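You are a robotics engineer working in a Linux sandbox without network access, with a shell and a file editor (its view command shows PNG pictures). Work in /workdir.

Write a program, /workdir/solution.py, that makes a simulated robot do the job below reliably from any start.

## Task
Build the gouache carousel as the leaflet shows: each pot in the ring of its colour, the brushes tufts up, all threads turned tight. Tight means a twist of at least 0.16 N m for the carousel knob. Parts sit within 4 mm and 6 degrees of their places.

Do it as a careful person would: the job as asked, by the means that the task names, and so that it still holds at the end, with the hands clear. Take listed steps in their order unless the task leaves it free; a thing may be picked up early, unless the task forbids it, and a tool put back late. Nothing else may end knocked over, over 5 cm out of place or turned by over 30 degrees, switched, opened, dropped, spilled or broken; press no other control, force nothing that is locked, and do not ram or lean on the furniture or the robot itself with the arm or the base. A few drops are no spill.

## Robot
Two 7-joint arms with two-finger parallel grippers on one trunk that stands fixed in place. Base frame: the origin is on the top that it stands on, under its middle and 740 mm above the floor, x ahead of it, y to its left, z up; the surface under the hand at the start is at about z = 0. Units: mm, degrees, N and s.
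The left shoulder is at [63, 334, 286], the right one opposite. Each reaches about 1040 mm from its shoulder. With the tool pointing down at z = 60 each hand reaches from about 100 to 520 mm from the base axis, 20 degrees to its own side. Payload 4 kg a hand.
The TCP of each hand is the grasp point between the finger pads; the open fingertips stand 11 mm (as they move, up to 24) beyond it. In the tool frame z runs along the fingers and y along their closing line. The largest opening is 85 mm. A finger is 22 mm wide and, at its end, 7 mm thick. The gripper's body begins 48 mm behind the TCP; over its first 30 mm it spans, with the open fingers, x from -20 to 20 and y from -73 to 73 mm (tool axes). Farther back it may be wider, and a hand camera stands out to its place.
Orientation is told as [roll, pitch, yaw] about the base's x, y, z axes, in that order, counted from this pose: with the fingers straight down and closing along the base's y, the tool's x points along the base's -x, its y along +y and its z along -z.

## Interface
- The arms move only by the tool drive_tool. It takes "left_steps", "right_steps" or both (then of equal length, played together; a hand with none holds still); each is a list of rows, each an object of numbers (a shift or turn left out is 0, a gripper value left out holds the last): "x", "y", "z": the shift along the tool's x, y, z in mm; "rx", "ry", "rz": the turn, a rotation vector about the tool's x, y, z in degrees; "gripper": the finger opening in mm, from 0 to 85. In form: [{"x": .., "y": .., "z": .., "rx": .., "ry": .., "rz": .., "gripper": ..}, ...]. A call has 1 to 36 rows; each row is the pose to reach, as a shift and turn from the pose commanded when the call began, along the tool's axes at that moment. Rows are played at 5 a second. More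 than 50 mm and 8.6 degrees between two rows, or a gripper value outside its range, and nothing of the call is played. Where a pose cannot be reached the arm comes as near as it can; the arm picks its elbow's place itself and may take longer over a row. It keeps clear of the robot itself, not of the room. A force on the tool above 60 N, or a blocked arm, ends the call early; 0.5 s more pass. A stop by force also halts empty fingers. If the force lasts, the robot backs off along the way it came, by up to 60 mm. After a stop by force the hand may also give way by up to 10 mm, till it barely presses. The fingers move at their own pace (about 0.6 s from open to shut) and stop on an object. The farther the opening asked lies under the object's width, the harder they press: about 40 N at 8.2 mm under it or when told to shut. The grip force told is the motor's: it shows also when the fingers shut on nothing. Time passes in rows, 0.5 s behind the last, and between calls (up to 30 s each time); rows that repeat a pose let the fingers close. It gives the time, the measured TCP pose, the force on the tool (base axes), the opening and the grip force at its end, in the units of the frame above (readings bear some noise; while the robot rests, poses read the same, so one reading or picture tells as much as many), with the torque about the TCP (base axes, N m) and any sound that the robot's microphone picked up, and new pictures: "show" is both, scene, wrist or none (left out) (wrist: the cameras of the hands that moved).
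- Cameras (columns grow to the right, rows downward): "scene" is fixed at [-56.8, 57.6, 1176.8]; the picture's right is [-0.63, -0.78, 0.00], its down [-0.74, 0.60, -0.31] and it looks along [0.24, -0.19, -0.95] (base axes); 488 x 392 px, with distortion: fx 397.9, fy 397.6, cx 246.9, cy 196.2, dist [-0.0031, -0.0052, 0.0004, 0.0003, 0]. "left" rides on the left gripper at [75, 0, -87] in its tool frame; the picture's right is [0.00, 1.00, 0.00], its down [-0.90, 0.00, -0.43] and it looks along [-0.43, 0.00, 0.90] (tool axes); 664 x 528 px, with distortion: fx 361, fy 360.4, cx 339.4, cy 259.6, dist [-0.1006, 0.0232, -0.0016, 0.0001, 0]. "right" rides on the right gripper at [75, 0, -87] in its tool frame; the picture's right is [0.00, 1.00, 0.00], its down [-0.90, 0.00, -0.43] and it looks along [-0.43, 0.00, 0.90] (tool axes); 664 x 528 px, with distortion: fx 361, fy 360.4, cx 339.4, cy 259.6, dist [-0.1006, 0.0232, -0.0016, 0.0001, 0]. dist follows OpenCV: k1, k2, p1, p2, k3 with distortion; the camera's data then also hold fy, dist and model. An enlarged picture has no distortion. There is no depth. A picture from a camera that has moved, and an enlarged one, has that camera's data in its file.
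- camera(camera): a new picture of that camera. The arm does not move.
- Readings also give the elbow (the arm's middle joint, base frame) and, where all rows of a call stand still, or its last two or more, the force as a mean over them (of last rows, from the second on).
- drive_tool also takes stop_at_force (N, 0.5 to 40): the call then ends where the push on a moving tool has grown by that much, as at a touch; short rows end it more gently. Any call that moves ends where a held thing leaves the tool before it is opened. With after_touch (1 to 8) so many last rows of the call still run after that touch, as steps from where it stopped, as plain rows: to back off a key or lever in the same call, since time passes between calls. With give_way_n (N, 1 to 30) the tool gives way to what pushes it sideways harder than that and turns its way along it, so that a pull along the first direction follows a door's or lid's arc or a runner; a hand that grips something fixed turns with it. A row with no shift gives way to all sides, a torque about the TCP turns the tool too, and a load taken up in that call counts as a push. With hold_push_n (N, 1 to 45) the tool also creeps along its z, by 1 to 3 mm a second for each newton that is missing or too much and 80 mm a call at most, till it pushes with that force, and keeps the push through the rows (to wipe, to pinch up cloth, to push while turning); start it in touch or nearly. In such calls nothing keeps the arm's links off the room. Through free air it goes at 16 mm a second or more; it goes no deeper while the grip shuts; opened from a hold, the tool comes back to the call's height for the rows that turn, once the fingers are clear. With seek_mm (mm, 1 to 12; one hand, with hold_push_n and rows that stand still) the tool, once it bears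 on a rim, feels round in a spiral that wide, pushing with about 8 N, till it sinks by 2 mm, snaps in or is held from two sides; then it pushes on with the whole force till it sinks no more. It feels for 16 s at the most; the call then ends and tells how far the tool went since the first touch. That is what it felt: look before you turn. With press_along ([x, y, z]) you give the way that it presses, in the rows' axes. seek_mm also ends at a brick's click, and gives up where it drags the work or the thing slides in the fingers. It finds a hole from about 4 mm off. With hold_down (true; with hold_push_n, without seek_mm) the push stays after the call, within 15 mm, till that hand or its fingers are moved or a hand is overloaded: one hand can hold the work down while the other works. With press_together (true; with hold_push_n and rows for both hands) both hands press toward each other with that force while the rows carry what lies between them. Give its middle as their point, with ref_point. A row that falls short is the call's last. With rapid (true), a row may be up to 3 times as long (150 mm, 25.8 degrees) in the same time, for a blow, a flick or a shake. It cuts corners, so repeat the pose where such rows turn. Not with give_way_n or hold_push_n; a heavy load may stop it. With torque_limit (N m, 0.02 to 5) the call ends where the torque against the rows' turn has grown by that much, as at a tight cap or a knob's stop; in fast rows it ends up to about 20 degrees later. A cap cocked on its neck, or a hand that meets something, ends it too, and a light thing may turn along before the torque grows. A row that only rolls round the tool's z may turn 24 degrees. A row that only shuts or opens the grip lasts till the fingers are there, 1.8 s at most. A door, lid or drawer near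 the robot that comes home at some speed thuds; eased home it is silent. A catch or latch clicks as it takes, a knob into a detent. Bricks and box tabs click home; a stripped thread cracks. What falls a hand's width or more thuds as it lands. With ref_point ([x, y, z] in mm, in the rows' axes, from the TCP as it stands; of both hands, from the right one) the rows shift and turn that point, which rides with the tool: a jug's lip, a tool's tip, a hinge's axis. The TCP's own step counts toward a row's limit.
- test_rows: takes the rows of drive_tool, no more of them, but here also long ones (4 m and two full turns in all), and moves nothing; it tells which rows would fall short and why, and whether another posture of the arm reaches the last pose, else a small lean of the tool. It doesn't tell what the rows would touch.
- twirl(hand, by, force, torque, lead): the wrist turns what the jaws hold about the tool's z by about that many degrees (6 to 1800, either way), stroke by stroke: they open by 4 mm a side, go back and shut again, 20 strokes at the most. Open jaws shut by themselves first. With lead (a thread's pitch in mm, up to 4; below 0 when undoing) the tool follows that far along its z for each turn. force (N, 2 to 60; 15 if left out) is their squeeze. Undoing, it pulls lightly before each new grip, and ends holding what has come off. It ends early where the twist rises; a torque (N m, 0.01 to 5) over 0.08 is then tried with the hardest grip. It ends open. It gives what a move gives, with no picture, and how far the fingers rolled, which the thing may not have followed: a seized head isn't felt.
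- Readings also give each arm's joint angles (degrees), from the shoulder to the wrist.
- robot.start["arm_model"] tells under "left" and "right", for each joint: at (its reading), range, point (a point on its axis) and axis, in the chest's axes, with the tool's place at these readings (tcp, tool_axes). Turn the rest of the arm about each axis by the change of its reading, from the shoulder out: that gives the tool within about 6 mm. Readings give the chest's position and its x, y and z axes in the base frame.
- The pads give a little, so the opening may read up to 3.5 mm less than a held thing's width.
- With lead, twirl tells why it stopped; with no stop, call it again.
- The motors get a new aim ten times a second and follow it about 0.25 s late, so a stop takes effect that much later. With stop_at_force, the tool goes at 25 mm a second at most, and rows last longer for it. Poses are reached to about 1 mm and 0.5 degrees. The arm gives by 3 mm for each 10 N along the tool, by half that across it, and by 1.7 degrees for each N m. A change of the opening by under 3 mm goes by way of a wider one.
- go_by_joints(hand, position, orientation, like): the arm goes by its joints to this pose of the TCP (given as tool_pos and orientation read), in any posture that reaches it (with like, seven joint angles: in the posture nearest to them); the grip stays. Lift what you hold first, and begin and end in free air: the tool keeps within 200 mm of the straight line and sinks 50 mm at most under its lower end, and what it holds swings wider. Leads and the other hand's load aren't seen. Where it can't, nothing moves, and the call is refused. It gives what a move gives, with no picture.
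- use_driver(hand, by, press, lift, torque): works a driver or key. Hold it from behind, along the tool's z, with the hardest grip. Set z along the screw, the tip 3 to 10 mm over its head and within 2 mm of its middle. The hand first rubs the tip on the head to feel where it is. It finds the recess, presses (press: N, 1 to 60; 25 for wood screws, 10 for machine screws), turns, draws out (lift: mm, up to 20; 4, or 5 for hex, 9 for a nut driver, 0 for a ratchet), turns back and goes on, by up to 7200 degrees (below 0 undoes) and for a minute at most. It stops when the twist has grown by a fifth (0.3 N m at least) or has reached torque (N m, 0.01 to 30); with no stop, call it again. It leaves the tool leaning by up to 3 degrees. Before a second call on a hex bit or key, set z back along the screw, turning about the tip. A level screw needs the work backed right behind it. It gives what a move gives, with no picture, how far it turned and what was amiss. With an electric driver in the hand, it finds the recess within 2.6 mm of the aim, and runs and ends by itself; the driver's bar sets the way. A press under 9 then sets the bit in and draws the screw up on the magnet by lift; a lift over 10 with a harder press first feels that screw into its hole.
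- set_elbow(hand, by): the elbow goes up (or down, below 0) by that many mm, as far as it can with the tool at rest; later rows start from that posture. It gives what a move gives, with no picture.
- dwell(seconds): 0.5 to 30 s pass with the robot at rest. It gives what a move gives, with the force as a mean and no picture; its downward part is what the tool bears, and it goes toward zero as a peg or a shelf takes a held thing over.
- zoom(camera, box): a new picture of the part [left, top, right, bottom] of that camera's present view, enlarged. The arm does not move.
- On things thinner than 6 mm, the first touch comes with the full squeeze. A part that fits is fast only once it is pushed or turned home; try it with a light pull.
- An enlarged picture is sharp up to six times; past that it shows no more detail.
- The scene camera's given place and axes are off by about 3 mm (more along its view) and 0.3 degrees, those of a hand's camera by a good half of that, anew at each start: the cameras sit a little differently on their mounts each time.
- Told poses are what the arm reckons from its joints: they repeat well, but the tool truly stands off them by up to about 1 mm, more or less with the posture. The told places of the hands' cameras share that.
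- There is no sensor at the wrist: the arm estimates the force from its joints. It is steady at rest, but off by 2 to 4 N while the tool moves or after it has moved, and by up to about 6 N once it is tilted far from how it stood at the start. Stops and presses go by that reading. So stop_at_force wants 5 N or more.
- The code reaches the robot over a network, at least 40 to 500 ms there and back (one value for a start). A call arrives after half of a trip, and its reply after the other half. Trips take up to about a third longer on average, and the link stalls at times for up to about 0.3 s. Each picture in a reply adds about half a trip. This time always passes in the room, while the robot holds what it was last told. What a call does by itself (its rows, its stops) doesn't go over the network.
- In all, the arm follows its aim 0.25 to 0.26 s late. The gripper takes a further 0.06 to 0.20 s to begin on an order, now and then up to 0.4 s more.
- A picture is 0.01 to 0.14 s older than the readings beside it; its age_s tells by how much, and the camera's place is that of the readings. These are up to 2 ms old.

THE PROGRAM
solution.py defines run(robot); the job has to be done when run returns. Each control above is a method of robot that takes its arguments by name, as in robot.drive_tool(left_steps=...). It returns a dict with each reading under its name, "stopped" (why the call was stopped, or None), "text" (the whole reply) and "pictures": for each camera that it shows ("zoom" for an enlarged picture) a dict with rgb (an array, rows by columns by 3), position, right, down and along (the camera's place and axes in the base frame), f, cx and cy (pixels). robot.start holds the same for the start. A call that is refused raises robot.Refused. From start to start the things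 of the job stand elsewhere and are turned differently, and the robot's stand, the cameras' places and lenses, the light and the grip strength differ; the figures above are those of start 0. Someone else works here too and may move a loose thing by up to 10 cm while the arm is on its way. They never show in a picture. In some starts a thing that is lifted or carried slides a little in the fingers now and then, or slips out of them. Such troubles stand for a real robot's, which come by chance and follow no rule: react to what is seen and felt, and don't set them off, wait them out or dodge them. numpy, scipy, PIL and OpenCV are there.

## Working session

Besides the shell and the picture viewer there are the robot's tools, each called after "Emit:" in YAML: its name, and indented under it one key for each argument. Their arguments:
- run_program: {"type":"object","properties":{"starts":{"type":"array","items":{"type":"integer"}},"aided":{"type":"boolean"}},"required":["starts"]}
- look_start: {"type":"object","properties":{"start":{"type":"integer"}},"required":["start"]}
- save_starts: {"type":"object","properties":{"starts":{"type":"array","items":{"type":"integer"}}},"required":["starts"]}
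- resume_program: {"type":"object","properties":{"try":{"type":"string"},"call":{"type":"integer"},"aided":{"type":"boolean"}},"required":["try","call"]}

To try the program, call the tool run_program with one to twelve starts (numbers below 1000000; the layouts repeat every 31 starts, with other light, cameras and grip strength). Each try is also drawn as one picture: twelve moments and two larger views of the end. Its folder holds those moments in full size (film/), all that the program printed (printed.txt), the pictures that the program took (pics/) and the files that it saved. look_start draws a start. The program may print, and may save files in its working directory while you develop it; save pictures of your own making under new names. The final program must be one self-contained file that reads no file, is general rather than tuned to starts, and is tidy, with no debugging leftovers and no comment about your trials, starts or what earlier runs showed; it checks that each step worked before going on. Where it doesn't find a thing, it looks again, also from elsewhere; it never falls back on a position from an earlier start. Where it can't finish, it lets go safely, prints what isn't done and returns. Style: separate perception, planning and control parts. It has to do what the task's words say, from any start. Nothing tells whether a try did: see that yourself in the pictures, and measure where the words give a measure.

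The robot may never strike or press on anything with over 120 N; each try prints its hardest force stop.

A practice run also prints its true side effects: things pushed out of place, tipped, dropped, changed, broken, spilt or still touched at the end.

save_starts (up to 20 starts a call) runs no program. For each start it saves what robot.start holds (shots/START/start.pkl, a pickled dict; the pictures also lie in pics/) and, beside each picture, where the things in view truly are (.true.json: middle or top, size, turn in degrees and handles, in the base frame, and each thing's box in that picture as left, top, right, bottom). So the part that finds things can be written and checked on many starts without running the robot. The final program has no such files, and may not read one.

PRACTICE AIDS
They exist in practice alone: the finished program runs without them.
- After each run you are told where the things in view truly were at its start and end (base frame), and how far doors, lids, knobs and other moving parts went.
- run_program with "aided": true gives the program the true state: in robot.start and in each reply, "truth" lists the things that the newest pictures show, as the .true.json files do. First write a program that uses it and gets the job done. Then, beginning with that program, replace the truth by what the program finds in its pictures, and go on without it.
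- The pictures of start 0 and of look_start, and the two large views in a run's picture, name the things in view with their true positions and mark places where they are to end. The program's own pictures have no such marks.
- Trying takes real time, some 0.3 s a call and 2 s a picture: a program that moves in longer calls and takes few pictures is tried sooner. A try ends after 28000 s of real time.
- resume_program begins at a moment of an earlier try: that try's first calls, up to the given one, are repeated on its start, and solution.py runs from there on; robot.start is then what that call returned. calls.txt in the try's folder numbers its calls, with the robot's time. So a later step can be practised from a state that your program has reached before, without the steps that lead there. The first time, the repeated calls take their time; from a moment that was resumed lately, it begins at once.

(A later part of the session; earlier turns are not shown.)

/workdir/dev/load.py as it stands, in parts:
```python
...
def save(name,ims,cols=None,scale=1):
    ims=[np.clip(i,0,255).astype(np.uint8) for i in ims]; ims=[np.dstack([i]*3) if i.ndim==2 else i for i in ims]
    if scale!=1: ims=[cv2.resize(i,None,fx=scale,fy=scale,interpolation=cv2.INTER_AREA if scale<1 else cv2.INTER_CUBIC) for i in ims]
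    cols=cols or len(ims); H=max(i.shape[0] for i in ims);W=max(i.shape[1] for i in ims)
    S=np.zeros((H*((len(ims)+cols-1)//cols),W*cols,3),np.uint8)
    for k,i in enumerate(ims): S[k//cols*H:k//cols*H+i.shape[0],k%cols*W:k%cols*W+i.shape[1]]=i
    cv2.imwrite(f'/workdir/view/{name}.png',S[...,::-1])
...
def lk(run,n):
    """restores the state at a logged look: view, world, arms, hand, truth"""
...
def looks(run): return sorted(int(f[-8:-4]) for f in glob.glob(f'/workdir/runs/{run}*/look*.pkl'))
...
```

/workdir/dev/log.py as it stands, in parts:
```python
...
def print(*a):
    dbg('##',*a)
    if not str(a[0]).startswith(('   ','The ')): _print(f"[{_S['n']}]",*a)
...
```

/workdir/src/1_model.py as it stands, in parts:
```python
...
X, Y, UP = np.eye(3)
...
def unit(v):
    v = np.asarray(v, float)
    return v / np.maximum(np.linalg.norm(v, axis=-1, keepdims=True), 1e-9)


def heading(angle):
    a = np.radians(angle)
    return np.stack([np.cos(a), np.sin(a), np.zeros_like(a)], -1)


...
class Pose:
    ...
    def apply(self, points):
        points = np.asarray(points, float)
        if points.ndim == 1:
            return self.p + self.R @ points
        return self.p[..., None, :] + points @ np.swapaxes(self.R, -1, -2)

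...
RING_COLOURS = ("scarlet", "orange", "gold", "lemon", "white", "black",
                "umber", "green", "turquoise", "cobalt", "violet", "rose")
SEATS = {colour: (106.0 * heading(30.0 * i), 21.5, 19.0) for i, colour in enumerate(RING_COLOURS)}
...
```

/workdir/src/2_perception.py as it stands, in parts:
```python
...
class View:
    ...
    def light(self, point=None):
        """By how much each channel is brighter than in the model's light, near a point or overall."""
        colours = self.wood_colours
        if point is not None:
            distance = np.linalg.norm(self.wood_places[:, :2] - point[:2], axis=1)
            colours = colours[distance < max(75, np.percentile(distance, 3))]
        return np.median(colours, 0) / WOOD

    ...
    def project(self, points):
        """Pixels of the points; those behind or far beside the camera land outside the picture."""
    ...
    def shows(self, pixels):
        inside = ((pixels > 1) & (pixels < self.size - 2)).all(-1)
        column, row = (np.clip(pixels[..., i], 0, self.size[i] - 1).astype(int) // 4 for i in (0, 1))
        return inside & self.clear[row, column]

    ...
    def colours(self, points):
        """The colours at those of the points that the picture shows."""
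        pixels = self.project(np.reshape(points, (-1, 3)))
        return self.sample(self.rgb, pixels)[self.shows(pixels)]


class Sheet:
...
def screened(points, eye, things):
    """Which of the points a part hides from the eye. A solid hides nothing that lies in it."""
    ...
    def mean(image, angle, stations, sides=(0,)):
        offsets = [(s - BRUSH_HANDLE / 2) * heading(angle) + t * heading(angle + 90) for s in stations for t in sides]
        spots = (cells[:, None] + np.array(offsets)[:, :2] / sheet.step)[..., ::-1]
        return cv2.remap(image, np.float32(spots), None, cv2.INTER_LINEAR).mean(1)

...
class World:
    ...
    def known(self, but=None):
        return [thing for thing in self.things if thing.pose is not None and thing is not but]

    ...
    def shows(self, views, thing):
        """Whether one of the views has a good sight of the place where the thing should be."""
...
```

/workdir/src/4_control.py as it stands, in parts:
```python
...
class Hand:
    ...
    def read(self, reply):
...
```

```bash
cd /workdir && cat dev/log.py dev/load.py dev/v.py dev/t13.py dev/t18.py dev/build.py dev/fake.py; ls runs shots
```

```text
# ---- dev logging ----
import pickle,time,traceback
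np.set_printoptions(precision=2,suppress=True,linewidth=170)
_LOG=open('log.txt','w',buffering=1); _S={'n':0,'t':0,'truth':None,'cpu':time.process_time()}
_print=print
def dbg(*a): _print(f"[{_S['n']} {_S['t']:.0f}s]",*a,file=_LOG)
def print(*a):
    dbg('##',*a)
    if not str(a[0]).startswith(('   ','The ')): _print(f"[{_S['n']}]",*a)
class _Robot:
    def __init__(s,r): s._r=r; s.start=r.start; s.Refused=r.Refused
    def __getattr__(s,name):
        f=getattr(s._r,name)
        def g(**k):
            cpu=time.process_time()-_S['cpu']; _S['n']+=1
            try: r=f(**k)
            except s.Refused as e: dbg(name,'REFUSED',e); raise
            _S['cpu']=time.process_time(); _S['t']=r.get('t',_S['t'])
            if r.get('truth'): _S['truth']=r['truth']
            side=k.get('hand') or ('left' if 'left_steps' in k else 'right')
            a={x:(f"{len(v)}x"+str({i:round(j,1) for i,j in v[-1].items() if abs(j)>0.05}) if x.endswith('steps') else v) for x,v in k.items() if x not in('position','orientation','like','hand')}
            err=''
            if f'{side}_tool_pos' in r:
                M=Pose(r[f'{side}_tool_pos'],Rotation.from_euler('xyz',r[f'{side}_orientation'],degrees=True).as_matrix()@REST_AXES); C=_S.get(side)
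                if name=='go_by_joints': C=Pose(k['position'],Rotation.from_euler('xyz',k['orientation'],degrees=True).as_matrix()@REST_AXES)
                elif name=='drive_tool' and C and not r['stopped'] and 'hold_push_n' not in k:
                    w=k[f'{side}_steps'][-1]; C=C@Pose([w.get(c,0) for c in 'xyz'],Rotation.from_rotvec([w.get('r'+c,0) for c in 'xyz'],degrees=True).as_matrix())
                else: C=M
                _S[side]=C; err=f"e{(M.p-C.p).round(1)}{_rv(M.R@C.R.T).round(1)}"
            if f'{side}_tool_pos' in r: dbg(name[:5],side[0],*[f"{x}={v}" if not x.endswith('steps') else v for x,v in a.items()],'->',r[f'{side}_tool_pos'],err,'F',r[f'{side}_force'],'w',r[f'{side}_grip_width'],r[f'{side}_grip_force'],r['stopped'] or '',f'cpu{cpu:.1f}' if cpu>1 else '',{x:v for x,v in r.items() if 'sound' in x or 'heard' in x} or '')
            if r.get('stopped') or name=='twirl' or 'seek_mm' in k: dbg('TEXT',' | '.join(l for l in r['text'].split('\n') if not l.startswith(('left_','right_','chest','t:'))))
            return r
        return g
_look=Arms.look
def _look2(s,hand):
    pic=hand.picture(); B=s.room.blockers(hand); W=s.room.world
    pp=lambda P: P and (P.p,P.R)
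    pickle.dump(dict(pic={**pic,'rgb':cv2.imencode('.png',np.asarray(pic['rgb']))[1]},side=hand.side,tool=pp(hand.pose),mount=pp(hand.mount),blockers=B.astype(np.float32),
        things=[(pp(t.pose),t.seat,t.last_seen) for t in W.things],table=W.table,room=(s.room.far_wall,s.room.left_wall,s.room.leaflet),
        hands=[(h.joints,pp(h.pose),h.opening,pp(h.mount),h.load and (W.things.index(h.load[0]),pp(h.load[1]))) for h in s.hands],truth=_S['truth'],arm={k:v for k,v in hand.robot.start.items() if k not in('pictures','truth')}),open(f"look{_S['n']:04d}.pkl",'wb'))
    return View(pic,hand.pose,hand.mount,B)
Arms.look=_look2
def _wrap(obj,name,fmt):
    f=getattr(obj,name) if not isinstance(obj,dict) else obj[name]
    def g(*a,**k):
        r=f(*a,**k)
        try: dbg('  ',name,fmt(r,*a,**k))
        except Exception as e: dbg('fmt',name,repr(e))
        return r
    if isinstance(obj,dict): obj[name]=g
    else: setattr(obj,name,g)
_rv=lambda R: Rotation.from_matrix(R).as_rotvec(degrees=True)
_wrap(globals(),'fit_in_hand',lambda r,v,t,h,*a,**k: f"sup {r[1]:.2f} d {r[0].p-h.p} rot {_rv(r[0].R@h.R.T)} hold {r[0].p}")
_wrap(World,'track',lambda r,W,v,*a: f"base {W.base.pose.p} "+(f"wheel yaw {azimuth(W.wheel.pose.R[:,0]):.2f} axis {np.degrees(W.wheel.pose.axis[:2])}" if W.wheel.seat else ''))
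_wrap(World,'refine',lambda r,W,v,t,**k: f"{t.pose.p} truth {[x['centre'] for x in _S['truth'] or [] if np.linalg.norm(x['centre']-t.middle)<20]} mid {t.middle}")
_wrap(Scout,'calibrate',lambda r,s,h: f"{h.side} {(CAMERA_MOUNT.inverse()@h.mount).p} {_rv((CAMERA_MOUNT.inverse()@h.mount).R)} base {s.world.base.pose.p}")
_wrap(Transfers,'choose',lambda r,*a: f"cost {r.cost:.0f} lean {angle_between(r.pick.axis,-UP):.0f}/{angle_between(r.place.axis,-UP):.0f} opening {r.opening}")
_run=run
def run(robot):
    try: _run(_Robot(robot))
    except Exception: dbg(traceback.format_exc()); _print(traceback.format_exc()[-900:])
    _print('calls',_S['n'],'t',_S['t'],'cpu',round(time.process_time()))
import glob,pickle,sys,time
for f in sorted(glob.glob('/workdir/src/[0-9]_*.py')): exec(compile(open(f).read(),f,'exec'))
exec(open('/workdir/dev/fake.py').read())
np.set_printoptions(precision=2,suppress=True,linewidth=170)
SURVEYS=sorted(glob.glob('/workdir/runs/009_*/survey.pkl')+glob.glob('/workdir/runs/010_*/survey.pkl'),key=lambda f:int(f.split('start')[1].split('/')[0]))
def cap2balls(caps):
    out=[]
    for c in caps:
        a,b,r=np.array(c[:3]),np.array(c[3:6]),c[6]
        out+=[(*p,r) for p in np.linspace(a,b,2+int(2*np.linalg.norm(b-a)/r))]
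    return np.array(out)
def survey(f):
    d=pickle.load(open(f,'rb')); r=Fake(d['start']); L,R=Hand(r,'left'),Hand(r,'right'); L.partner,R.partner=R,L; room=Room([L,R],World()); views=[]; truth={}
    for s in d['shots']:
        L.joints,R.joints=s['q']; h=L if s['side']=='left' else R; P=Pose(*s['pose'])
        h.pose=P
        v=View(s['pic'],P,CAMERA_MOUNT,room.blockers(h)); v.side=s['side']; views.append(v)
        for t in s['truth']:
            n=t['name'].replace('small ','').replace(' gouache pot','')
            truth[(n,tuple(t['centre']))]=t
    return views,[(n,np.array(c),t) for (n,c),t in truth.items()],room
def save(name,ims,cols=None,scale=1):
    ims=[np.clip(i,0,255).astype(np.uint8) for i in ims]; ims=[np.dstack([i]*3) if i.ndim==2 else i for i in ims]
    if scale!=1: ims=[cv2.resize(i,None,fx=scale,fy=scale,interpolation=cv2.INTER_AREA if scale<1 else cv2.INTER_CUBIC) for i in ims]
    cols=cols or len(ims); H=max(i.shape[0] for i in ims);W=max(i.shape[1] for i in ims)
    S=np.zeros((H*((len(ims)+cols-1)//cols),W*cols,3),np.uint8)
    for k,i in enumerate(ims): S[k//cols*H:k//cols*H+i.shape[0],k%cols*W:k%cols*W+i.shape[1]]=i
    cv2.imwrite(f'/workdir/view/{name}.png',S[...,::-1])
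def ld(n):
    p=pickle.load(open(f'/workdir/runs/{n}.pkl','rb')); c=Pose(p['position'],Rotation.from_matrix(np.column_stack([p['right'],p['down'],p['along']])).as_matrix())
    return View(p,c@CAMERA_MOUNT.inverse(),CAMERA_MOUNT,np.zeros((0,4)))
def mk(kind,p,R=None,name=None):
    t=Thing(kind,name or kind); t.pose=Pose(p,R); return t
def overlay(v,things,others=(),sc=2,crop=None,found=False):
    im=cv2.resize(v.rgb*(150/np.percentile(v.rgb,80)),None,fx=sc,fy=sc,interpolation=cv2.INTER_CUBIC).clip(0,255).astype(np.uint8); allp=[]
    for t in things:
        P,r,o,c=match_edges(v,t,others,1.0); uv=(v.project(P)+.5)*sc-.5; allp.append(uv)
        for q,oo,cc in zip(uv,o,c): cv2.circle(im,tuple((q*16).round().astype(int)),int(16*0.9),(0,255,255) if abs(oo)<1 and cc>.4 else (255,0,255),-1,cv2.LINE_AA,4)
    a=np.vstack(allp)
    if crop and len(a):
        lo=np.maximum(a.min(0)-crop,0).astype(int); hi=(a.max(0)+crop).astype(int); im=im[lo[1]:hi[1],lo[0]:hi[0]]
    return im
def layout(n):
    d=pickle.load(open('/workdir/dev/layouts.pkl','rb'))[n]; r=Fake(n); L,R=Hand(r,'left'),Hand(r,'right'); L.partner,R.partner=R,L
    W=World(); room=Room([L,R],W); room.far_wall,room.left_wall,room.leaflet=d['far'],d['left'],d['leaf']; W.table=np.array([[d['far']-TABLE_DEPTH,d['left']-TABLE_LENGTH],[d['far'],d['left']]])
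    for t,p in zip(W.things,d['poses']): t.pose=p and Pose(*p)
    for h in (L,R): h.joints=np.array([0,10,0,88,0,90,0.]); h.pose=h.arm.forward(h.joints)[0]
    P=Paths(room); return W,room,P,Transfers(room,P),L,R
def lk(run,n):
    """restores the state at a logged look: view, world, arms, hand, truth"""
    d=pickle.load(open(glob.glob(f'/workdir/runs/{run}*/look{n:04d}.pkl')[0],'rb')); P=lambda p: p and Pose(*p)
    W=World(); A=Arms(Fake(d['arm']),W); W.table=d['table']; A.room.far_wall,A.room.left_wall,A.room.leaflet=d['room']
    for t,(p,s,l) in zip(W.things,d['things']): t.pose,t.seat,t.last_seen=P(p),s,l
    for h,(q,p,o,m,ld_) in zip(A.hands,d['hands']): h.joints,h.pose,h.opening,h.mount,h.load=q,P(p),o,P(m),ld_ and (W.things[ld_[0]],P(ld_[1]))
    pic={**d['pic'],'rgb':cv2.imdecode(d['pic']['rgb'],1)}
    v=View(pic,P(d['tool']),P(d['mount']),d['blockers'].astype(float)); v.raw=pic['rgb']
    return v,W,A,getattr(A,d['side']),d['truth']
def looks(run): return sorted(int(f[-8:-4]) for f in glob.glob(f'/workdir/runs/{run}*/look*.pkl'))
rv=lambda R: Rotation.from_matrix(R).as_rotvec(degrees=True)
exec(open('/workdir/dev/load.py').read())
# v.py cols scale run:n ... (overlay of known things; suffix r = raw)
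ims=[]
for a in sys.argv[3:]:
    run,ns=a.split(':')
    for n in ns.split(','):
        raw=n.endswith('r'); k=int(n.rstrip('r')); k=min(x for x in looks(run) if x>=k); v,W,A,h,tr=lk(run,k); sc=float(sys.argv[2])
        T=[t for t in W.known()+([h.carried] if h.load else []) if t.kind in CIRCLES]
        im=cv2.resize(v.raw,None,fx=sc,fy=sc,interpolation=cv2.INTER_AREA if sc<1 else cv2.INTER_CUBIC) if raw else overlay(v,T,T,sc)
        cv2.putText(im,f'{run[4:]} {k}',(4,14),0,.5,(255,255,0),1); ims.append(im)
save('x',ims,int(sys.argv[1]))
exec(open('/workdir/dev/load.py').read())
# dry run of the planner over whole jobs
DEBUG=globals().get('DEBUG')
def tele(h,q,pose=None): h.joints=np.array(q); h.pose=pose or h.arm.forward(q)[0]; stat['hops']+=1
Hand.hop=tele
for n in map(int,sys.argv[1:]):
    W,room,P,T,L,R=layout(n); t0=time.time(); stat={'hops':0}
    A=Arms.__new__(Arms); A.hands=[L,R]; A.room=room; A.paths=P; row=[]
    def go(h,p): tele(h,h.arm.inverse(p)[0],p)
    def carry(m):
        h,t=m.hand,m.thing; h.opening=m.opening
        A.travel(h,m.pick.raised(105),then=[m.pick]); pk=T.follow(m,m.pick,t.pose)
        h.load=(t,T.expected_hold(t,m.pick)); t.lose(); h.opening=T.width(t)
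        tool,rel=T.placement(h,m.goal,m.seat,m.place); A.travel(h,tool.raised(T.hover_rise(t,m.seat)),then=[tool])
        t.pose=tool@h.load[1]; h.load=None; t.seat=m.seat; h.opening=rel
        if t.kind=='brush' and m.seat: go(h,tool.shifted(-45*tool.axis))
        W.reseat()
        row.append(f"{t.paint[:3]}{'' if m.seat else '*'}:{h.side[0]}{m.cost:.0f}"+(f"/{angle_between(m.place.axis,-UP):.0f}" if angle_between(m.place.axis,-UP)>1 else ''))
    def install(ts,ss):
        while True:
            m=T.choose([t for t in ts if t.seat is None],[s for s in ss if all(p.seat!=s for p in W.parts)]); carry(m)
            if m.seat: return
    try:
        for h in (L,R):
            for p in P.calibration_poses(h,W.base.pose.p): A.travel(h,p)
        install([W.bearing],['under the wheel'])
        for t in T.under_wheel(): carry(T.plan_aside(t))
        install([W.wheel],['on the bearing']); row.append(f"yaw{azimuth(W.wheel.pose.R[:,0]):.0f}"); install([W.knob],['on the thread'])
        for c in W.cups: install(W.cups,CUP_SEATS)
        for p in W.pots:
            if p.pose is not None: install([p],[p.paint])
        for k in (1,0,2): install(W.brushes,[TUBES[k]])
    except Trouble as e:
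        row.append('FAIL '+repr(e))
        if DEBUG: DEBUG(e)
    print(n,' '.join(row),stat,round(time.time()-t0),'s',flush=True)
def DEBUG(e):
    tb=e.__traceback__
    while tb.tb_next: tb=tb.tb_next
    f=tb.tb_frame.f_locals
    if 'postures' in f:
        o=f['other']; print('base',W.base.pose.p,'walls',room.far_wall,room.left_wall,'other',o.joints,o.pose.p,'postures',np.array(f['postures']),f['hand'].arm.forward(np.array(f['postures']))[0].p)
        for m in (60,30,15):
            r=P.rests(o,f['postures'],m); print(m,r if r is None else np.array(r))
            for q in r or []:
                try: P.route(o,q)
                except NoWay as x: print(x,room.clearance(o,o.joints[None],o.opening))
    else: print({k:(v.pose.p if isinstance(v,Thing) and v.pose else v.p if isinstance(v,Pose) else '') for k,v in f.items()},'base',W.base.pose.p,room.leaflet)
exec(open('/workdir/dev/t13.py').read())
import sys,glob
parts=[open(f).read() for f in sorted(glob.glob('/workdir/src/[0-9]_*.py'))]
extra=[open(f).read() for f in sys.argv[1:]]
open('/workdir/solution.py','w').write('\n\n'.join(parts+extra))
import pickle,numpy as np
class Fake:
    class Refused(Exception): pass
    def __init__(s,n): s.start=pickle.load(open(f'/workdir/shots/{n}/start.pkl','rb')) if isinstance(n,int) else n
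runs:
002_start1
004_start0
005_start0
006_start0
007_start0
008_start1
008_start10
008_start12
008_start21
008_start26
008_start29
008_start3
008_start4
009_start1
010_start10
010_start12
010_start15
010_start18
010_start21
010_start26
010_start29
010_start3
010_start4
010_start7
011_start12
011_start4
012_start1
012_start12
012_start4
012_start7

shots:
0
1
10
11
12
13
14
15
16
17
18
19
2
20
21
22
23
24
25
26
27
28
29
3
30
4
5
6
7
8
9
```

```bash
cd /workdir && ls runs/012_start12 | head -20; ls runs/012_start12/film | head -20; python3 - <<'E'
exec(open('/workdir/dev/load.py').read())
print(looks('012_start12')[-30:]); print(looks('012_start7')[-30:])
E
python3 dev/v.py 3 0.7 012_start12:323r,330r,336r 012_start7:318r,324r,330r
```

```text
calls.txt
film
film.png
log.txt
look0004.pkl
look0006.pkl
look0008.pkl
look0010.pkl
look0012.pkl
look0014.pkl
look0016.pkl
look0019.pkl
look0021.pkl
look0023.pkl
look0025.pkl
look0028.pkl
look0030.pkl
look0033.pkl
look0035.pkl
look0038.pkl
00_0s.png
01_32s.png
02_76s.png
03_106s.png
04_141s.png
05_186s.png
06_264s.png
07_490s.png
08_608s.png
09_753s.png
10_1033s.png
11_1197s.png
[351, 353, 355, 357, 359, 361, 363, 365, 369, 371, 374, 376, 379, 383, 386, 389, 392, 394, 399, 401, 403, 407, 410, 413, 416, 419, 421, 423, 430, 432]
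[559, 561, 564, 567, 569, 572, 576, 579, 581, 584, 586, 588, 590, 592, 594, 596, 598, 600, 603, 606, 609, 612, 614, 619, 621, 624, 627, 629, 632, 634]
```

View /workdir/view/x.png

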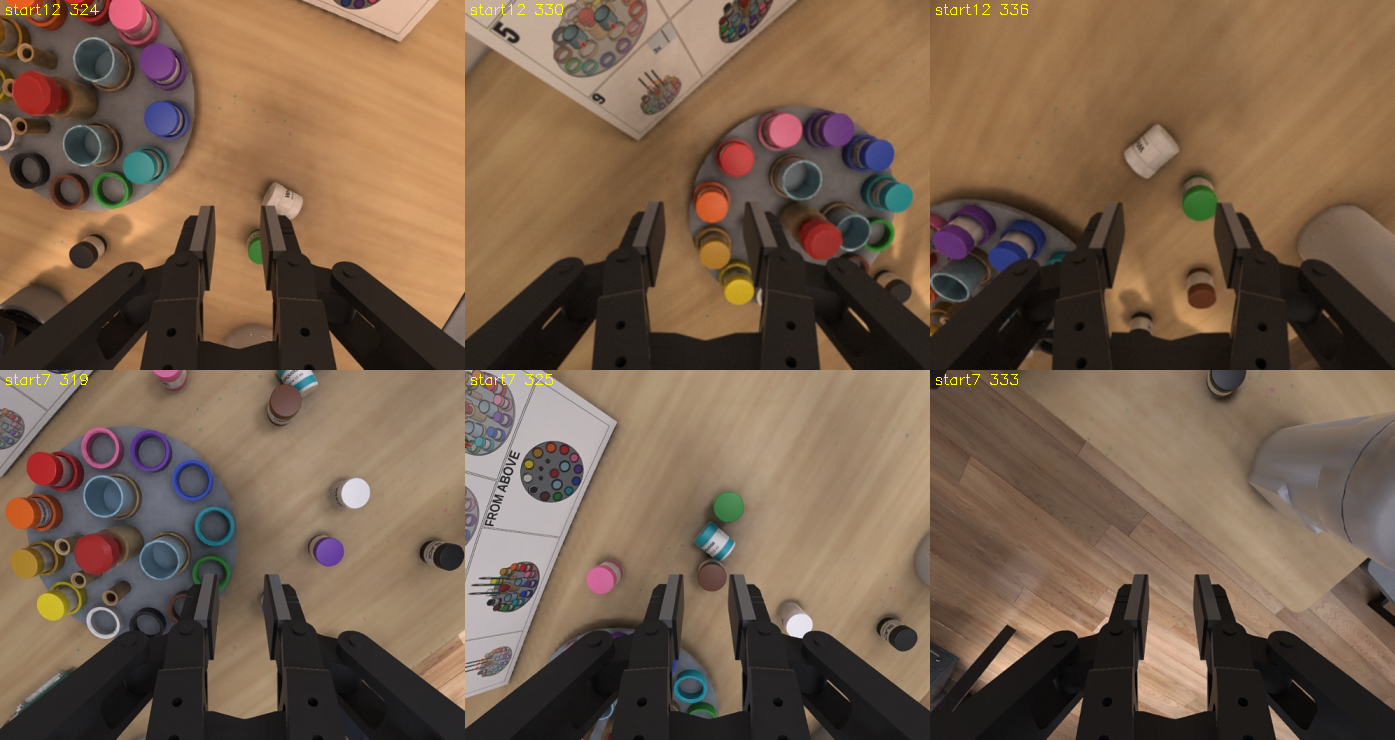

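```bash
cd /workdir && grep -n -B9 -A3 "left the tool" runs/012_start12/log.txt | cut -c1-250 | head -24; grep -n -B9 -A3 "left the tool" runs/012_start7/log.txt | cut -c1-250| head -24; python3 - <<'E'
exec(open('/workdir/dev/load.py').read())
v,W,A,h,tr=lk('012_start12',336)
for t in tr:
    if 'white' in t['name'] or 'wheel' in t['name'] or 'green' in t['name']: print(t)
E
```

```text
539-[315 890s] drive r 1x{} show=wrist -> [249.4, -369.0, 81.9] e[ 0.  -0.1  0.5][-0.1  0.1 -0.1] F [-0.9, 1.2, -2.2] w 47.5 0.0   
540-[315 890s]    refine [ 247.09 -369.12    0.  ] truth [[247.0, -369.0, 20.0]] mid [ 247.09 -369.12   20.  ]
541-[316 893s] drive r 9x{'x': 7.8, 'y': 0.6, 'z': 35.7, 'rx': -0.2, 'ry': 0.1} stop_at_force=6.0 -> [249.3, -369.4, 44.8] e[-0.2  0.  -0.1][ 0.1  0.2 -0.1] F [-1.6, -0.3, -0.4] w 47.2 0.0   
542-[317 895s] drive r 3x{'gripper': 24.0} -> [249.4, -369.4, 44.9] e[-0.1  0.   0. ][ 0.1  0.2 -0.1] F [-1.6, 0.4, -0.5] w 33.2 41.7   
543-[318 897s] drive r 5x{'x': -7.5, 'y': -0.1, 'z': -35.2} -> [250.0, -369.4, 81.3] e[ 0.6 -0.1  0.4][ 0.1  0.2 -0.1] F [0.6, -2.6, -3.3] w 33.2 42.1   
544-[319 898s] drive r 1x{} show=wrist -> [249.7, -369.3, 81.2] e[0.3 0.  0.3][ 0.1  0.2 -0.1] F [1.2, -2.0, -3.0] w 33.2 41.8   
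545-[319 898s]    fit_in_hand sup 0.47 d [-0.77  0.19 -0.06] rot [-0.01 -0.39  0.  ] hold [ 6.37  0.19 44.33]
546-[320 900s] drive r 4x{'x': -14.7, 'z': -67.6, 'rx': -0.2, 'ry': 0.1} -> [248.9, -368.8, 150.2] e[-0.   0.6  0.1][-0.2 -0.1 -0.2] F [-0.1, -1.1, -3.1] w 33.2 41.7   
547-[321 903s] go_by l -> [561.6, 194.7, 330.0] e[-0.2  0.2 -0. ][-0.1  0.1  0.1] F [-1.7, 0.5, 1.6] w 41.5 0.1   
548:[322 906s] go_by r -> [359.8, -192.7, 166.8] e[  90.2 -265.5   -3.6][ -0.5  -0.1 -36. ] F [-0.6, -0.4, -2.8] w 26.5 0.2 stopped (right hand): the held thing left the tool; the commanded pose is now the measured one  {'heard': 'thud'}
549:[322 906s] TEXT heard: thud | stopped (right hand): the held thing left the tool; the commanded pose is now the measured one
550-[322 906s] ## Trouble: the white pot slipped out of the fingers
551-[323 908s] go_by r -> [312.1, -211.9, 217.1] e[-0.1  0.5  0.1][-0.2 -0.1 -0.2] F [-0.7, -0.1, -1.9] w 24.0 0.0   
552-[324 909s] drive r 1x{} show=wrist -> [312.2, -211.9, 217.0] e[-0.   0.5  0. ][-0.2  0.  -0.1] F [-0.9, 1.2, -1.8] w 24.0 0.2   
510-[310 733s] drive l 1x{} show=wrist -> [226.1, -362.6, 81.3] e[0.  0.3 0.1][ 0.1 -0.2  0.1] F [-1.0, -0.2, 0.5] w 47.5 0.0   
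511-[310 733s]    refine [ 227.24 -364.14    0.  ] truth [[227.0, -364.0, 20.0]] mid [ 227.24 -364.14   20.  ]
512-[311 736s] drive l 9x{'x': -8.0, 'y': -0.5, 'z': 35.0, 'rx': -0.2, 'rz': 0.3} stop_at_force=6.0 -> [226.2, -361.8, 44.6] e[-0.1  0.4 -0.7][ 0.2 -0.2 -0. ] F [-0.3, 0.2, 0.2] w 47.5 0.0   
513-[312 737s] drive l 3x{'gripper': 24.0} -> [226.1, -362.1, 46.0] e[-0.2  0.1  0.7][-0.3 -0.  -0. ] F [-1.4, -1.3, 2.3] w 33.1 32.8   
514-[313 738s] drive l 4x{'x': 7.7, 'y': 0.2, 'z': -35.2} -> [226.3, -362.2, 81.4] e[0.  0.2 0.1][ 0.  0. -0.] F [-0.8, -0.1, 0.0] w 33.1 32.9   
515-[314 739s] drive l 1x{} show=wrist -> [226.3, -362.2, 81.4] e[0.  0.2 0.1][ 0.  0. -0.] F [-0.7, -0.4, 0.0] w 33.1 33.0   
516-[314 739s]    fit_in_hand sup 0.94 d [-0.7  -0.06  0.62] rot [ 0.03 -0.59  0.01] hold [-8.25 -0.06 46.05]
517-[315 740s] drive l 4x{'x': 14.1, 'z': -67.5, 'rx': 0.2, 'rz': -0.1} -> [226.5, -362.3, 150.4] e[ 0.1 -0.3  0.1][-0.1  0.2 -0.1] F [0.5, 0.5, -0.3] w 33.1 33.8   
518-[316 743s] go_by r -> [252.1, -519.8, 329.6] e[-0.1  0.1 -0.4][-0.1  0.1 -0.2] F [-1.8, 0.6, -3.1] w 41.8 0.1   
519:[317 746s] go_by l -> [290.8, -51.9, 151.7] e[ 10.6 -47.1   4.7][-0.1 -0.3 -3.4] F [-1.4, 0.4, -0.2] w 23.8 0.1 stopped (left hand): the held thing left the tool; the commanded pose is now the measured one  {'heard': 'thud'}
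520:[317 746s] TEXT heard: thud | stopped (left hand): the held thing left the tool; the commanded pose is now the measured one
521-[317 746s] ## Trouble: the turquoise pot slipped out of the fingers
522-[318 748s] go_by l -> [245.7, -12.7, 216.8] e[-0.4 -0.4 -0.2][-0.   0.1 -0.1] F [-1.0, 0.5, 0.2] w 23.8 0.0   
523-[319 748s] drive l 1x{} show=wrist -> [246.2, -11.9, 217.2] e[0.1 0.4 0.2][ 0.1  0.2 -0.1] F [-1.1, -0.6, 0.5] w 23.8 0.1   
{'name': 'paint wheel', 'centre': [335.0, -15.0, 49.0], 'size': [260.0, 260.0, 50.0], 'yaw': 7.0, 'tilt': 0, 'foot_top_z': [24.0, 75.0]}
{'name': 'small green gouache pot', 'centre': [238.0, -271.0, 20.0], 'size': [34.0, 34.0, 40.0], 'yaw': 144.0, 'tilt': 0, 'foot_top_z': [0.0, 40.0]}
{'name': 'small white gouache pot', 'centre': [302.0, -277.0, 17.0], 'size': [34.0, 34.0, 40.0], 'yaw': 1.0, 'tilt': 88, 'foot_top_z': [-3.0, 37.0]}
```

```bash
cd /workdir && grep -n "go_by" runs/012_start4/log.txt | sed -n 30,60p | cut -c1-110; sed -n 1,3p runs/012_start4/calls.txt | cut -c1-200; grep -n -A3 twirl runs/012_start4/log.txt | cut -c1-330 | head -30
```

```text
102:[79 190s] go_by l -> [333.2, 181.9, 307.5] e[ 0.2 -0.2 -0.2][ 0.  -0.2 -0.3] F [0.0, -0.1, -4.4] w 39.7 31
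103:[80 192s] go_by l -> [333.8, 184.4, 157.9] e[-0.4  0.1  0.1][ 0.2 -0.2 -0.2] F [-0.5, 0.4, -4.3] w 39.7 31
119:[90 214s] go_by l -> [439.5, 329.2, 329.8] e[-0.4  0.2 -0.2][ 0.  -0.1 -0. ] F [0.1, -0.5, -1.1] w 47.3 0.
120:[91 217s] go_by r -> [64.7, 97.1, 143.7] e[-0.  -0.1 -0.5][-0.  -0.1 -0.1] F [1.1, 1.3, 1.2] w 51.3 0.0   
132:[100 229s] go_by l -> [427.3, 427.7, 329.5] e[ 0.1  0.3 -0.5][-0.2 -0.   0. ] F [-1.5, 0.8, -2.0] w 47.3 0
133:[101 232s] go_by r -> [335.5, 185.5, 168.9] e[ 0.1 -0.3 -0.1][-0.1  0.2 -0.1] F [0.3, -1.5, -1.1] w 38.0 2
227:[113 427s] go_by r -> [562.1, -463.3, 330.1] e[-0.7 -0.4  0.1][ 0.3 -0.1  0. ] F [1.9, -0.7, 1.1] w 56.3 0
228:[114 429s] go_by l -> [574.7, 98.8, 285.4] e[-0.5  0.  -0.1][ 0.1  0.1 -0. ] F [-0.6, 0.7, -1.0] w 55.1 0.
229:[115 432s] go_by l -> [386.5, -274.4, 148.5] e[1.4 0.8 0.9][-0.2 -0.1 -0.2] F [-1.4, 0.0, -0.6] w 55.1 0.1
241:[124 448s] go_by l -> [379.0, 154.8, 143.1] e[ 0.1  0.  -0. ][ 0.1 -0.   0. ] F [-0.4, 1.6, -1.2] w 42.0 2
259:[134 462s] go_by l -> [473.5, 270.9, 147.1] e[ 0.7 -0.  -0.5][-0.3  0.1  0.1] F [-0.3, 0.4, -1.2] w 54.8 0
271:[143 474s] go_by l -> [470.7, 270.1, 172.7] e[-0.5 -0.4  0.1][ 0.  -0.1 -0. ] F [-0.5, 0.5, -0.9] w 41.2 2
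272:[144 476s] go_by l -> [290.7, 153.0, 167.8] e[-0.4  0.2  0.1][-0.1  0.2  0.1] F [-0.1, 1.2, -0.9] w 41.2 2
273:[145 477s] go_by l -> [292.8, 154.9, 142.8] e[0.2 0.1 0. ][-0.1  0.2  0.2] F [-0.6, 0.3, -0.9] w 41.2 28.2
291:[155 494s] go_by l -> [378.9, 26.6, 150.4] e[-0.1  0.6 -0.2][ 0.1  0.  -0.1] F [-0.3, 0.1, -0.9] w 47.3 0.
303:[164 506s] go_by l -> [442.1, 186.2, 146.2] e[0.9 0.3 0.5][-0.1  0.1 -0.1] F [0.3, 0.7, -0.2] w 33.1 34.6 
321:[174 520s] go_by l -> [468.0, 8.3, 150.5] e[-0.4 -0.6 -0.1][0.3 0.  0.3] F [-0.1, 0.5, -0.7] w 47.6 0.1   
333:[183 533s] go_by l -> [426.5, 239.0, 146.4] e[-0.2  0.3 -0.1][-0.2 -0.  -0.1] F [-0.9, -0.4, -1.6] w 33.1 
351:[193 549s] go_by l -> [484.0, -129.2, 150.6] e[-0.3 -0.2 -0. ][0.3 0.  0.3] F [-0.6, -0.6, 0.0] w 47.6 0.1
363:[202 563s] go_by l -> [390.0, 277.1, 147.6] e[0.2 0.1 0.4][-0.1 -0.1 -0.1] F [-0.5, -1.0, -1.8] w 33.1 27.
381:[212 578s] go_by l -> [328.8, -37.4, 150.9] e[-0.4 -0.2  0.3][ 0.2 -0.1  0.1] F [-0.7, -0.7, -0.8] w 46.7 
393:[221 591s] go_by l -> [378.2, 138.4, 177.1] e[-0.1  0.3  0.2][-0.1  0.2  0.2] F [-0.5, -0.6, -1.2] w 33.1 
394:[222 592s] go_by l -> [338.1, 291.7, 146.6] e[-0.1  0.2  0.5][ 0.  -0.2 -0.2] F [0.1, -0.6, -1.1] w 33.1 2
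412:[232 608s] go_by l -> [420.1, -34.6, 166.0] e[ 0.4 -0.1  0.1][0.3 0.1 0.1] F [-0.1, 1.9, -1.5] w 46.7 0.1 
413:[233 611s] go_by l -> [161.4, -294.1, 150.0] e[-0.2  0.5  0.4][-0.1  0.2 -0. ] F [-0.7, 0.1, -2.7] w 46.7 
425:[242 626s] go_by l -> [284.7, 92.5, 145.7] e[-0.3  0.1  0. ][ 0.2 -0.1 -0.1] F [-0.5, 0.8, -1.3] w 33.1 34
443:[252 640s] go_by l -> [383.5, -138.1, 150.3] e[-0.6 -0.4 -0.3][0.2 0.1 0.2] F [-0.8, 0.0, -0.9] w 47.6 0.1
455:[261 654s] go_by l -> [334.2, 79.6, 146.6] e[-0.   0.4  0.6][ 0.1 -0.1 -0.1] F [-0.8, -0.1, -1.2] w 33.1 3
473:[271 669s] go_by l -> [173.8, -200.2, 150.3] e[-0.5 -0.6 -0.3][ 0.3 -0.4  0.2] F [-0.4, -0.6, -0.1] w 47.6
485:[280 682s] go_by l -> [388.6, 93.0, 145.9] e[-0.1  0.2 -0.1][ 0.2 -0.   0. ] F [-1.0, 0.3, -0.9] w 33.1 28
503:[290 697s] go_by l -> [93.5, -85.6, 150.6] e[-0.2  0.3 -0. ][ 0.2 -0.2  0.1] F [-0.3, 0.3, -1.4] w 47.6 0.
1 1.2 s drive_tool
2 2.8 s drive_tool
3 11.1 s go_by_joints
144:[107 302s] twirl r by=1800.0 force=20.0 torque=0.24 lead=1.25 -> [335.6, 184.7, 119.4] e[0. 0. 0.][0. 0. 0.] F [-0.6, -1.4, -0.3] w 56.3 0.2   
145-[107 302s] TEXT fingers rolled: 900.0 | strokes: 6
146-[107 302s] ## t: 301.6
147-left_tool_pos: [427.3, 427.5, 329.5]
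--
169:[108 362s] twirl r by=1800.0 force=20.0 torque=0.24 lead=1.25 -> [335.1, 185.1, 119.1] e[0. 0. 0.][0. 0. 0.] F [0.3, 0.6, 0.7] w 55.7 0.0   
170-[108 362s] TEXT fingers rolled: 720.0 | strokes: 5
171-[108 362s] ## t: 362.2
172-left_tool_pos: [427.4, 427.5, 329.5]
--
194:[109 416s] twirl r by=1800.0 force=20.0 torque=0.24 lead=1.25 -> [335.3, 184.3, 117.1] e[0. 0. 0.][0. 0. 0.] F [0.8, -0.4, -0.2] w 56.3 0.0 the twist at the wrist rose to the torque asked for  
195-[109 416s] TEXT fingers rolled: 502.0 | strokes: 5 | stopped: the twist at the wrist rose to the torque asked for
196-[109 416s] ## t: 416.1
197-left_tool_pos: [427.3, 427.5, 329.5]
```

```bash
cd /workdir && cat > dev/t23.py <<'E'
exec(open('/workdir/dev/load.py').read())
ims=[]
def crop(run,n,p,half=45,S=300):
    v,W,A,h,tr=lk(run,n); uv=v.project(np.array(p,float)); s=half*361/np.linalg.norm(v.pose.p-p)
    M=np.array([[S/2/s,0,S/2-uv[0]*S/2/s],[0,S/2/s,S/2-uv[1]*S/2/s]])
    return cv2.warpAffine(np.float32(v.raw)/v.light(),M,(S,S),flags=cv2.INTER_CUBIC), v.shows(uv), np.linalg.norm(v.pose.p-p)
for run,p,lo in (('012_start12',[302,-277,17],323),('012_start7',[351,-185,16],318)):
    c=[]
    for n in looks(run):
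        if lo<n<lo+110:
            im,ok,d=crop(run,n,p)
            if ok: c.append((d,n,im))
    c.sort(key=lambda x:x[0]); print([(round(d),n) for d,n,_ in c]); ims+=[x[2] for x in c[:5]]
save('x',ims,5)
E
python3 dev/t23.py
```

```text
[(177, 432), (178, 340), (222, 349), (228, 353), (236, 336), (237, 430), (240, 338), (295, 326), (305, 351), (305, 355), (316, 357), (321, 324), (337, 423), (344, 328), (345, 359), (356, 332), (409, 361), (484, 413)]
[(299, 415), (300, 369), (308, 325), (329, 359), (342, 319), (349, 417), (362, 321), (394, 335), (405, 366), (410, 411), (411, 427), (424, 381), (510, 390)]
```

View /workdir/view/x.png

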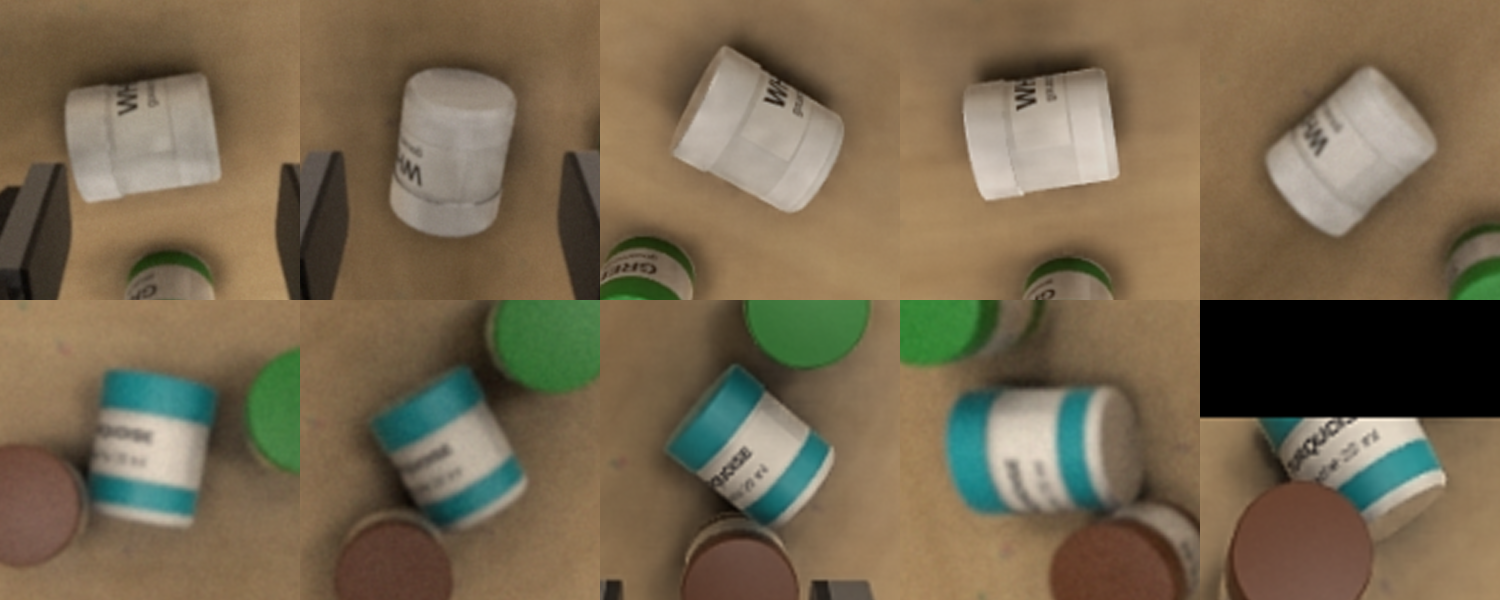

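```bash
cd /workdir && cat > dev/t24.py <<'E'
exec(open('/workdir/dev/load.py').read())
B={'cup':[('out hi',21,32,0),('out lo',21,20,0),('floor',6,2,1),('in hi',19,34,-1),('in lo',19,15,-1)],
'knob':[('top',6,36,1),('head',18,25,0),('stem',12,6,0)],'bearing':[('top',18,10,1),('side',27,5,0)],'base':[('top',50,14,1),('spindle',6,50,0),('thread',4,80,0)],
'brush':[('handle',4.2,60,2),('ferrule',3.6,140,2),('tuft',3.8,161,2)],'pot':[('label',16.2,27,0),('lid side',17,35,0),('top',8,40,1)],
'wheel':[('floor',76,6,1),('hub',20,35,0),('hub top',14,50,1)]}
acc={}
for run in ('012_start4','012_start12','012_start7','012_start1'):
  for n in looks(run)[9::4]:
    v,W,A,h,tr=lk(run,n); K=W.known()
    for t in K:
        if t.kind not in B or np.linalg.norm(t.middle-v.pose.p)>420: continue
        items=[(nm,np.zeros(3),r,z,m) for nm,r,z,m in B[t.kind]]
        if t.kind=='wheel': items+=[('tube',SEATS['tube 1'][0],9,30,0),('tube top',SEATS['tube 1'][0],7.5,42,1),('cupring',SEATS['cup ring 0'][0],24,16,1),('ring top',SEATS['lemon'][0],19.5,19,1),('ring side',SEATS['lemon'][0],21.5,13,0)]
        for nm,c,r,z,m in items:
            o=heading(np.arange(0,360,15.)); N=(o*(m in(0,2))-o*(m==-1)+UP*(m==1))@t.pose.R.T; P=t.pose.apply(c+r*o+z*UP)
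            ok=((unit(v.pose.p-P)*N).sum(1)>(.8 if m==2 else .35))&~screened(P,v.pose.p,K)
            if t.kind=='cup' and (m==-1 or nm=='floor'):
                s=(t.pose.p[2]+40-P[:,2])/(v.pose.p[2]-P[:,2]); ok&=np.linalg.norm((P+s[:,None]*(v.pose.p-P)-t.pose.p)[:,:2],axis=1)<17
            if ok.sum()<2: continue
            C=v.colours(P[ok])
            if len(C)>1: acc.setdefault((t.kind if t.kind!='pot' or nm=='label' else t.paint,nm),[]).append(np.median(C,0)/v.light(t.middle))
for k,a in sorted(acc.items()):
    if k[0] in RING_COLOURS and k[0] not in('white','umber','cobalt','gold','black'): continue
    a=np.array(a); L=np.log(a+1); print(k,len(a),np.median(a,0).round(),'bright',np.percentile(a.mean(1),[10,90]).round(),'r-g,b-g sd',np.std(L[:,[0,2]]-L[:,1:2],0))
E
time python3 dev/t24.py
```

```text
('base', 'spindle') 42 [168. 136.  95.] bright [ 60. 168.] r-g,b-g sd [0.14 0.13]
('base', 'thread') 49 [207.  65.  55.] bright [ 79. 169.] r-g,b-g sd [0.58 0.1 ]
('base', 'top') 26 [87. 85. 81.] bright [ 66. 123.] r-g,b-g sd [0.02 0.05]
('bearing', 'side') 8 [112.  99.  73.] bright [ 61. 121.] r-g,b-g sd [0.03 0.04]
('bearing', 'top') 81 [142. 128. 102.] bright [ 98. 186.] r-g,b-g sd [0.11 0.11]
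('black', 'lid side') 54 [41. 33. 23.] bright [25. 73.] r-g,b-g sd [0.23 0.18]
('black', 'top') 58 [57. 54. 53.] bright [37. 81.] r-g,b-g sd [0.08 0.09]
('brush', 'ferrule') 34 [165. 157. 143.] bright [130. 222.] r-g,b-g sd [0.03 0.05]
('brush', 'handle') 42 [47. 77. 62.] bright [50. 84.] r-g,b-g sd [0.15 0.05]
('brush', 'tuft') 28 [112.  68.  42.] bright [60. 91.] r-g,b-g sd [0.03 0.07]
('cobalt', 'lid side') 41 [39. 43. 82.] bright [45. 74.] r-g,b-g sd [0.17 0.11]
('cobalt', 'top') 41 [ 55.  74. 156.] bright [ 87. 112.] r-g,b-g sd [0.16 0.14]
('cup', 'floor') 55 [106. 121. 119.] bright [ 72. 218.] r-g,b-g sd [0.06 0.04]
('cup', 'in hi') 97 [ 90. 126. 135.] bright [ 63. 148.] r-g,b-g sd [0.14 0.09]
('cup', 'in lo') 90 [ 75. 107. 114.] bright [ 51. 129.] r-g,b-g sd [0.19 0.06]
('cup', 'out hi') 87 [145. 161. 165.] bright [ 95. 203.] r-g,b-g sd [0.16 0.08]
('cup', 'out lo') 81 [127. 138. 134.] bright [ 82. 176.] r-g,b-g sd [0.2  0.08]
('gold', 'lid side') 27 [125.  89.  27.] bright [ 70. 121.] r-g,b-g sd [0.05 0.29]
('gold', 'top') 32 [212. 158.  55.] bright [114. 192.] r-g,b-g sd [0.02 0.17]
('knob', 'head') 40 [228.  66.  56.] bright [ 60. 133.] r-g,b-g sd [0.35 0.13]
('knob', 'stem') 40 [175.  45.  32.] bright [ 46. 108.] r-g,b-g sd [0.38 0.16]
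('knob', 'top') 42 [344. 111. 100.] bright [106. 232.] r-g,b-g sd [0.17 0.05]
('pot', 'label') 508 [122. 104.  85.] bright [ 71. 144.] r-g,b-g sd [0.16 0.17]
('umber', 'lid side') 48 [67. 39. 21.] bright [37. 53.] r-g,b-g sd [0.23 0.15]
('umber', 'top') 48 [106.  66.  46.] bright [59. 82.] r-g,b-g sd [0.06 0.08]
('wheel', 'cupring') 70 [198. 171. 130.] bright [114. 223.] r-g,b-g sd [0.13 0.08]
('wheel', 'floor') 83 [193. 191. 186.] bright [129. 259.] r-g,b-g sd [0.06 0.06]
('wheel', 'hub') 44 [160. 128.  89.] bright [104. 162.] r-g,b-g sd [0.12 0.11]
('wheel', 'hub top') 62 [182. 101.  76.] bright [104. 172.] r-g,b-g sd [0.33 0.12]
('wheel', 'ring side') 38 [154. 132.  40.] bright [ 85. 166.] r-g,b-g sd [0.19 0.34]
('wheel', 'ring top') 54 [347. 310.  93.] bright [174. 349.] r-g,b-g sd [0.21 0.22]
('wheel', 'tube') 41 [155. 125.  85.] bright [ 93. 146.] r-g,b-g sd [0.09 0.08]
('wheel', 'tube top') 53 [302. 255. 187.] bright [165. 303.] r-g,b-g sd [0.13 0.06]
('white', 'lid side') 50 [148. 129. 101.] bright [ 99. 185.] r-g,b-g sd [0.1 0.2]
('white', 'top') 52 [224. 214. 199.] bright [194. 269.] r-g,b-g sd [0.11 0.11]
real	0m30.941s
user	0m26.023s
sys	0m0.644s
```

```bash
cd /workdir && cat > dev/x_knob.py <<'E'
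def run(robot):
    class R:
        start={**robot.start}
    h='right'
    def tr(r):
        return [(t['name'][-5:],t['yaw'],t['foot_top_z']) for t in r.get('truth',[]) if 'knob' in t['name'] or 'base' in t['name'] or 'wheel' in t['name']]
    r=robot.drive_tool(right_steps=[{'z':0.}]*3,show='wrist'); print('open',r['right_ft_torque'],r['right_joint angles'],tr(r))
    r=robot.drive_tool(right_steps=[{'gripper':0.}]*4); print('shut',r['right_ft_torque'],r['right_grip_width'],r['right_grip_force'])
    for s in [1.5]*12+[-1.5]*5:
        robot.drive_tool(right_steps=[{'rz':s}]*2)
        r=robot.drive_tool(right_steps=[{'z':0.}]*3,show='wrist'); print(s,r['right_orientation'][2],r['right_ft_torque'][2],r['right_grip_width'],tr(r),r.get('heard',''))
    r=robot.drive_tool(right_steps=[{'gripper':60.}]*4); print('open',r['right_ft_torque'])
E
cp dev/x_knob.py solution.py
```

```text
(no output)
```

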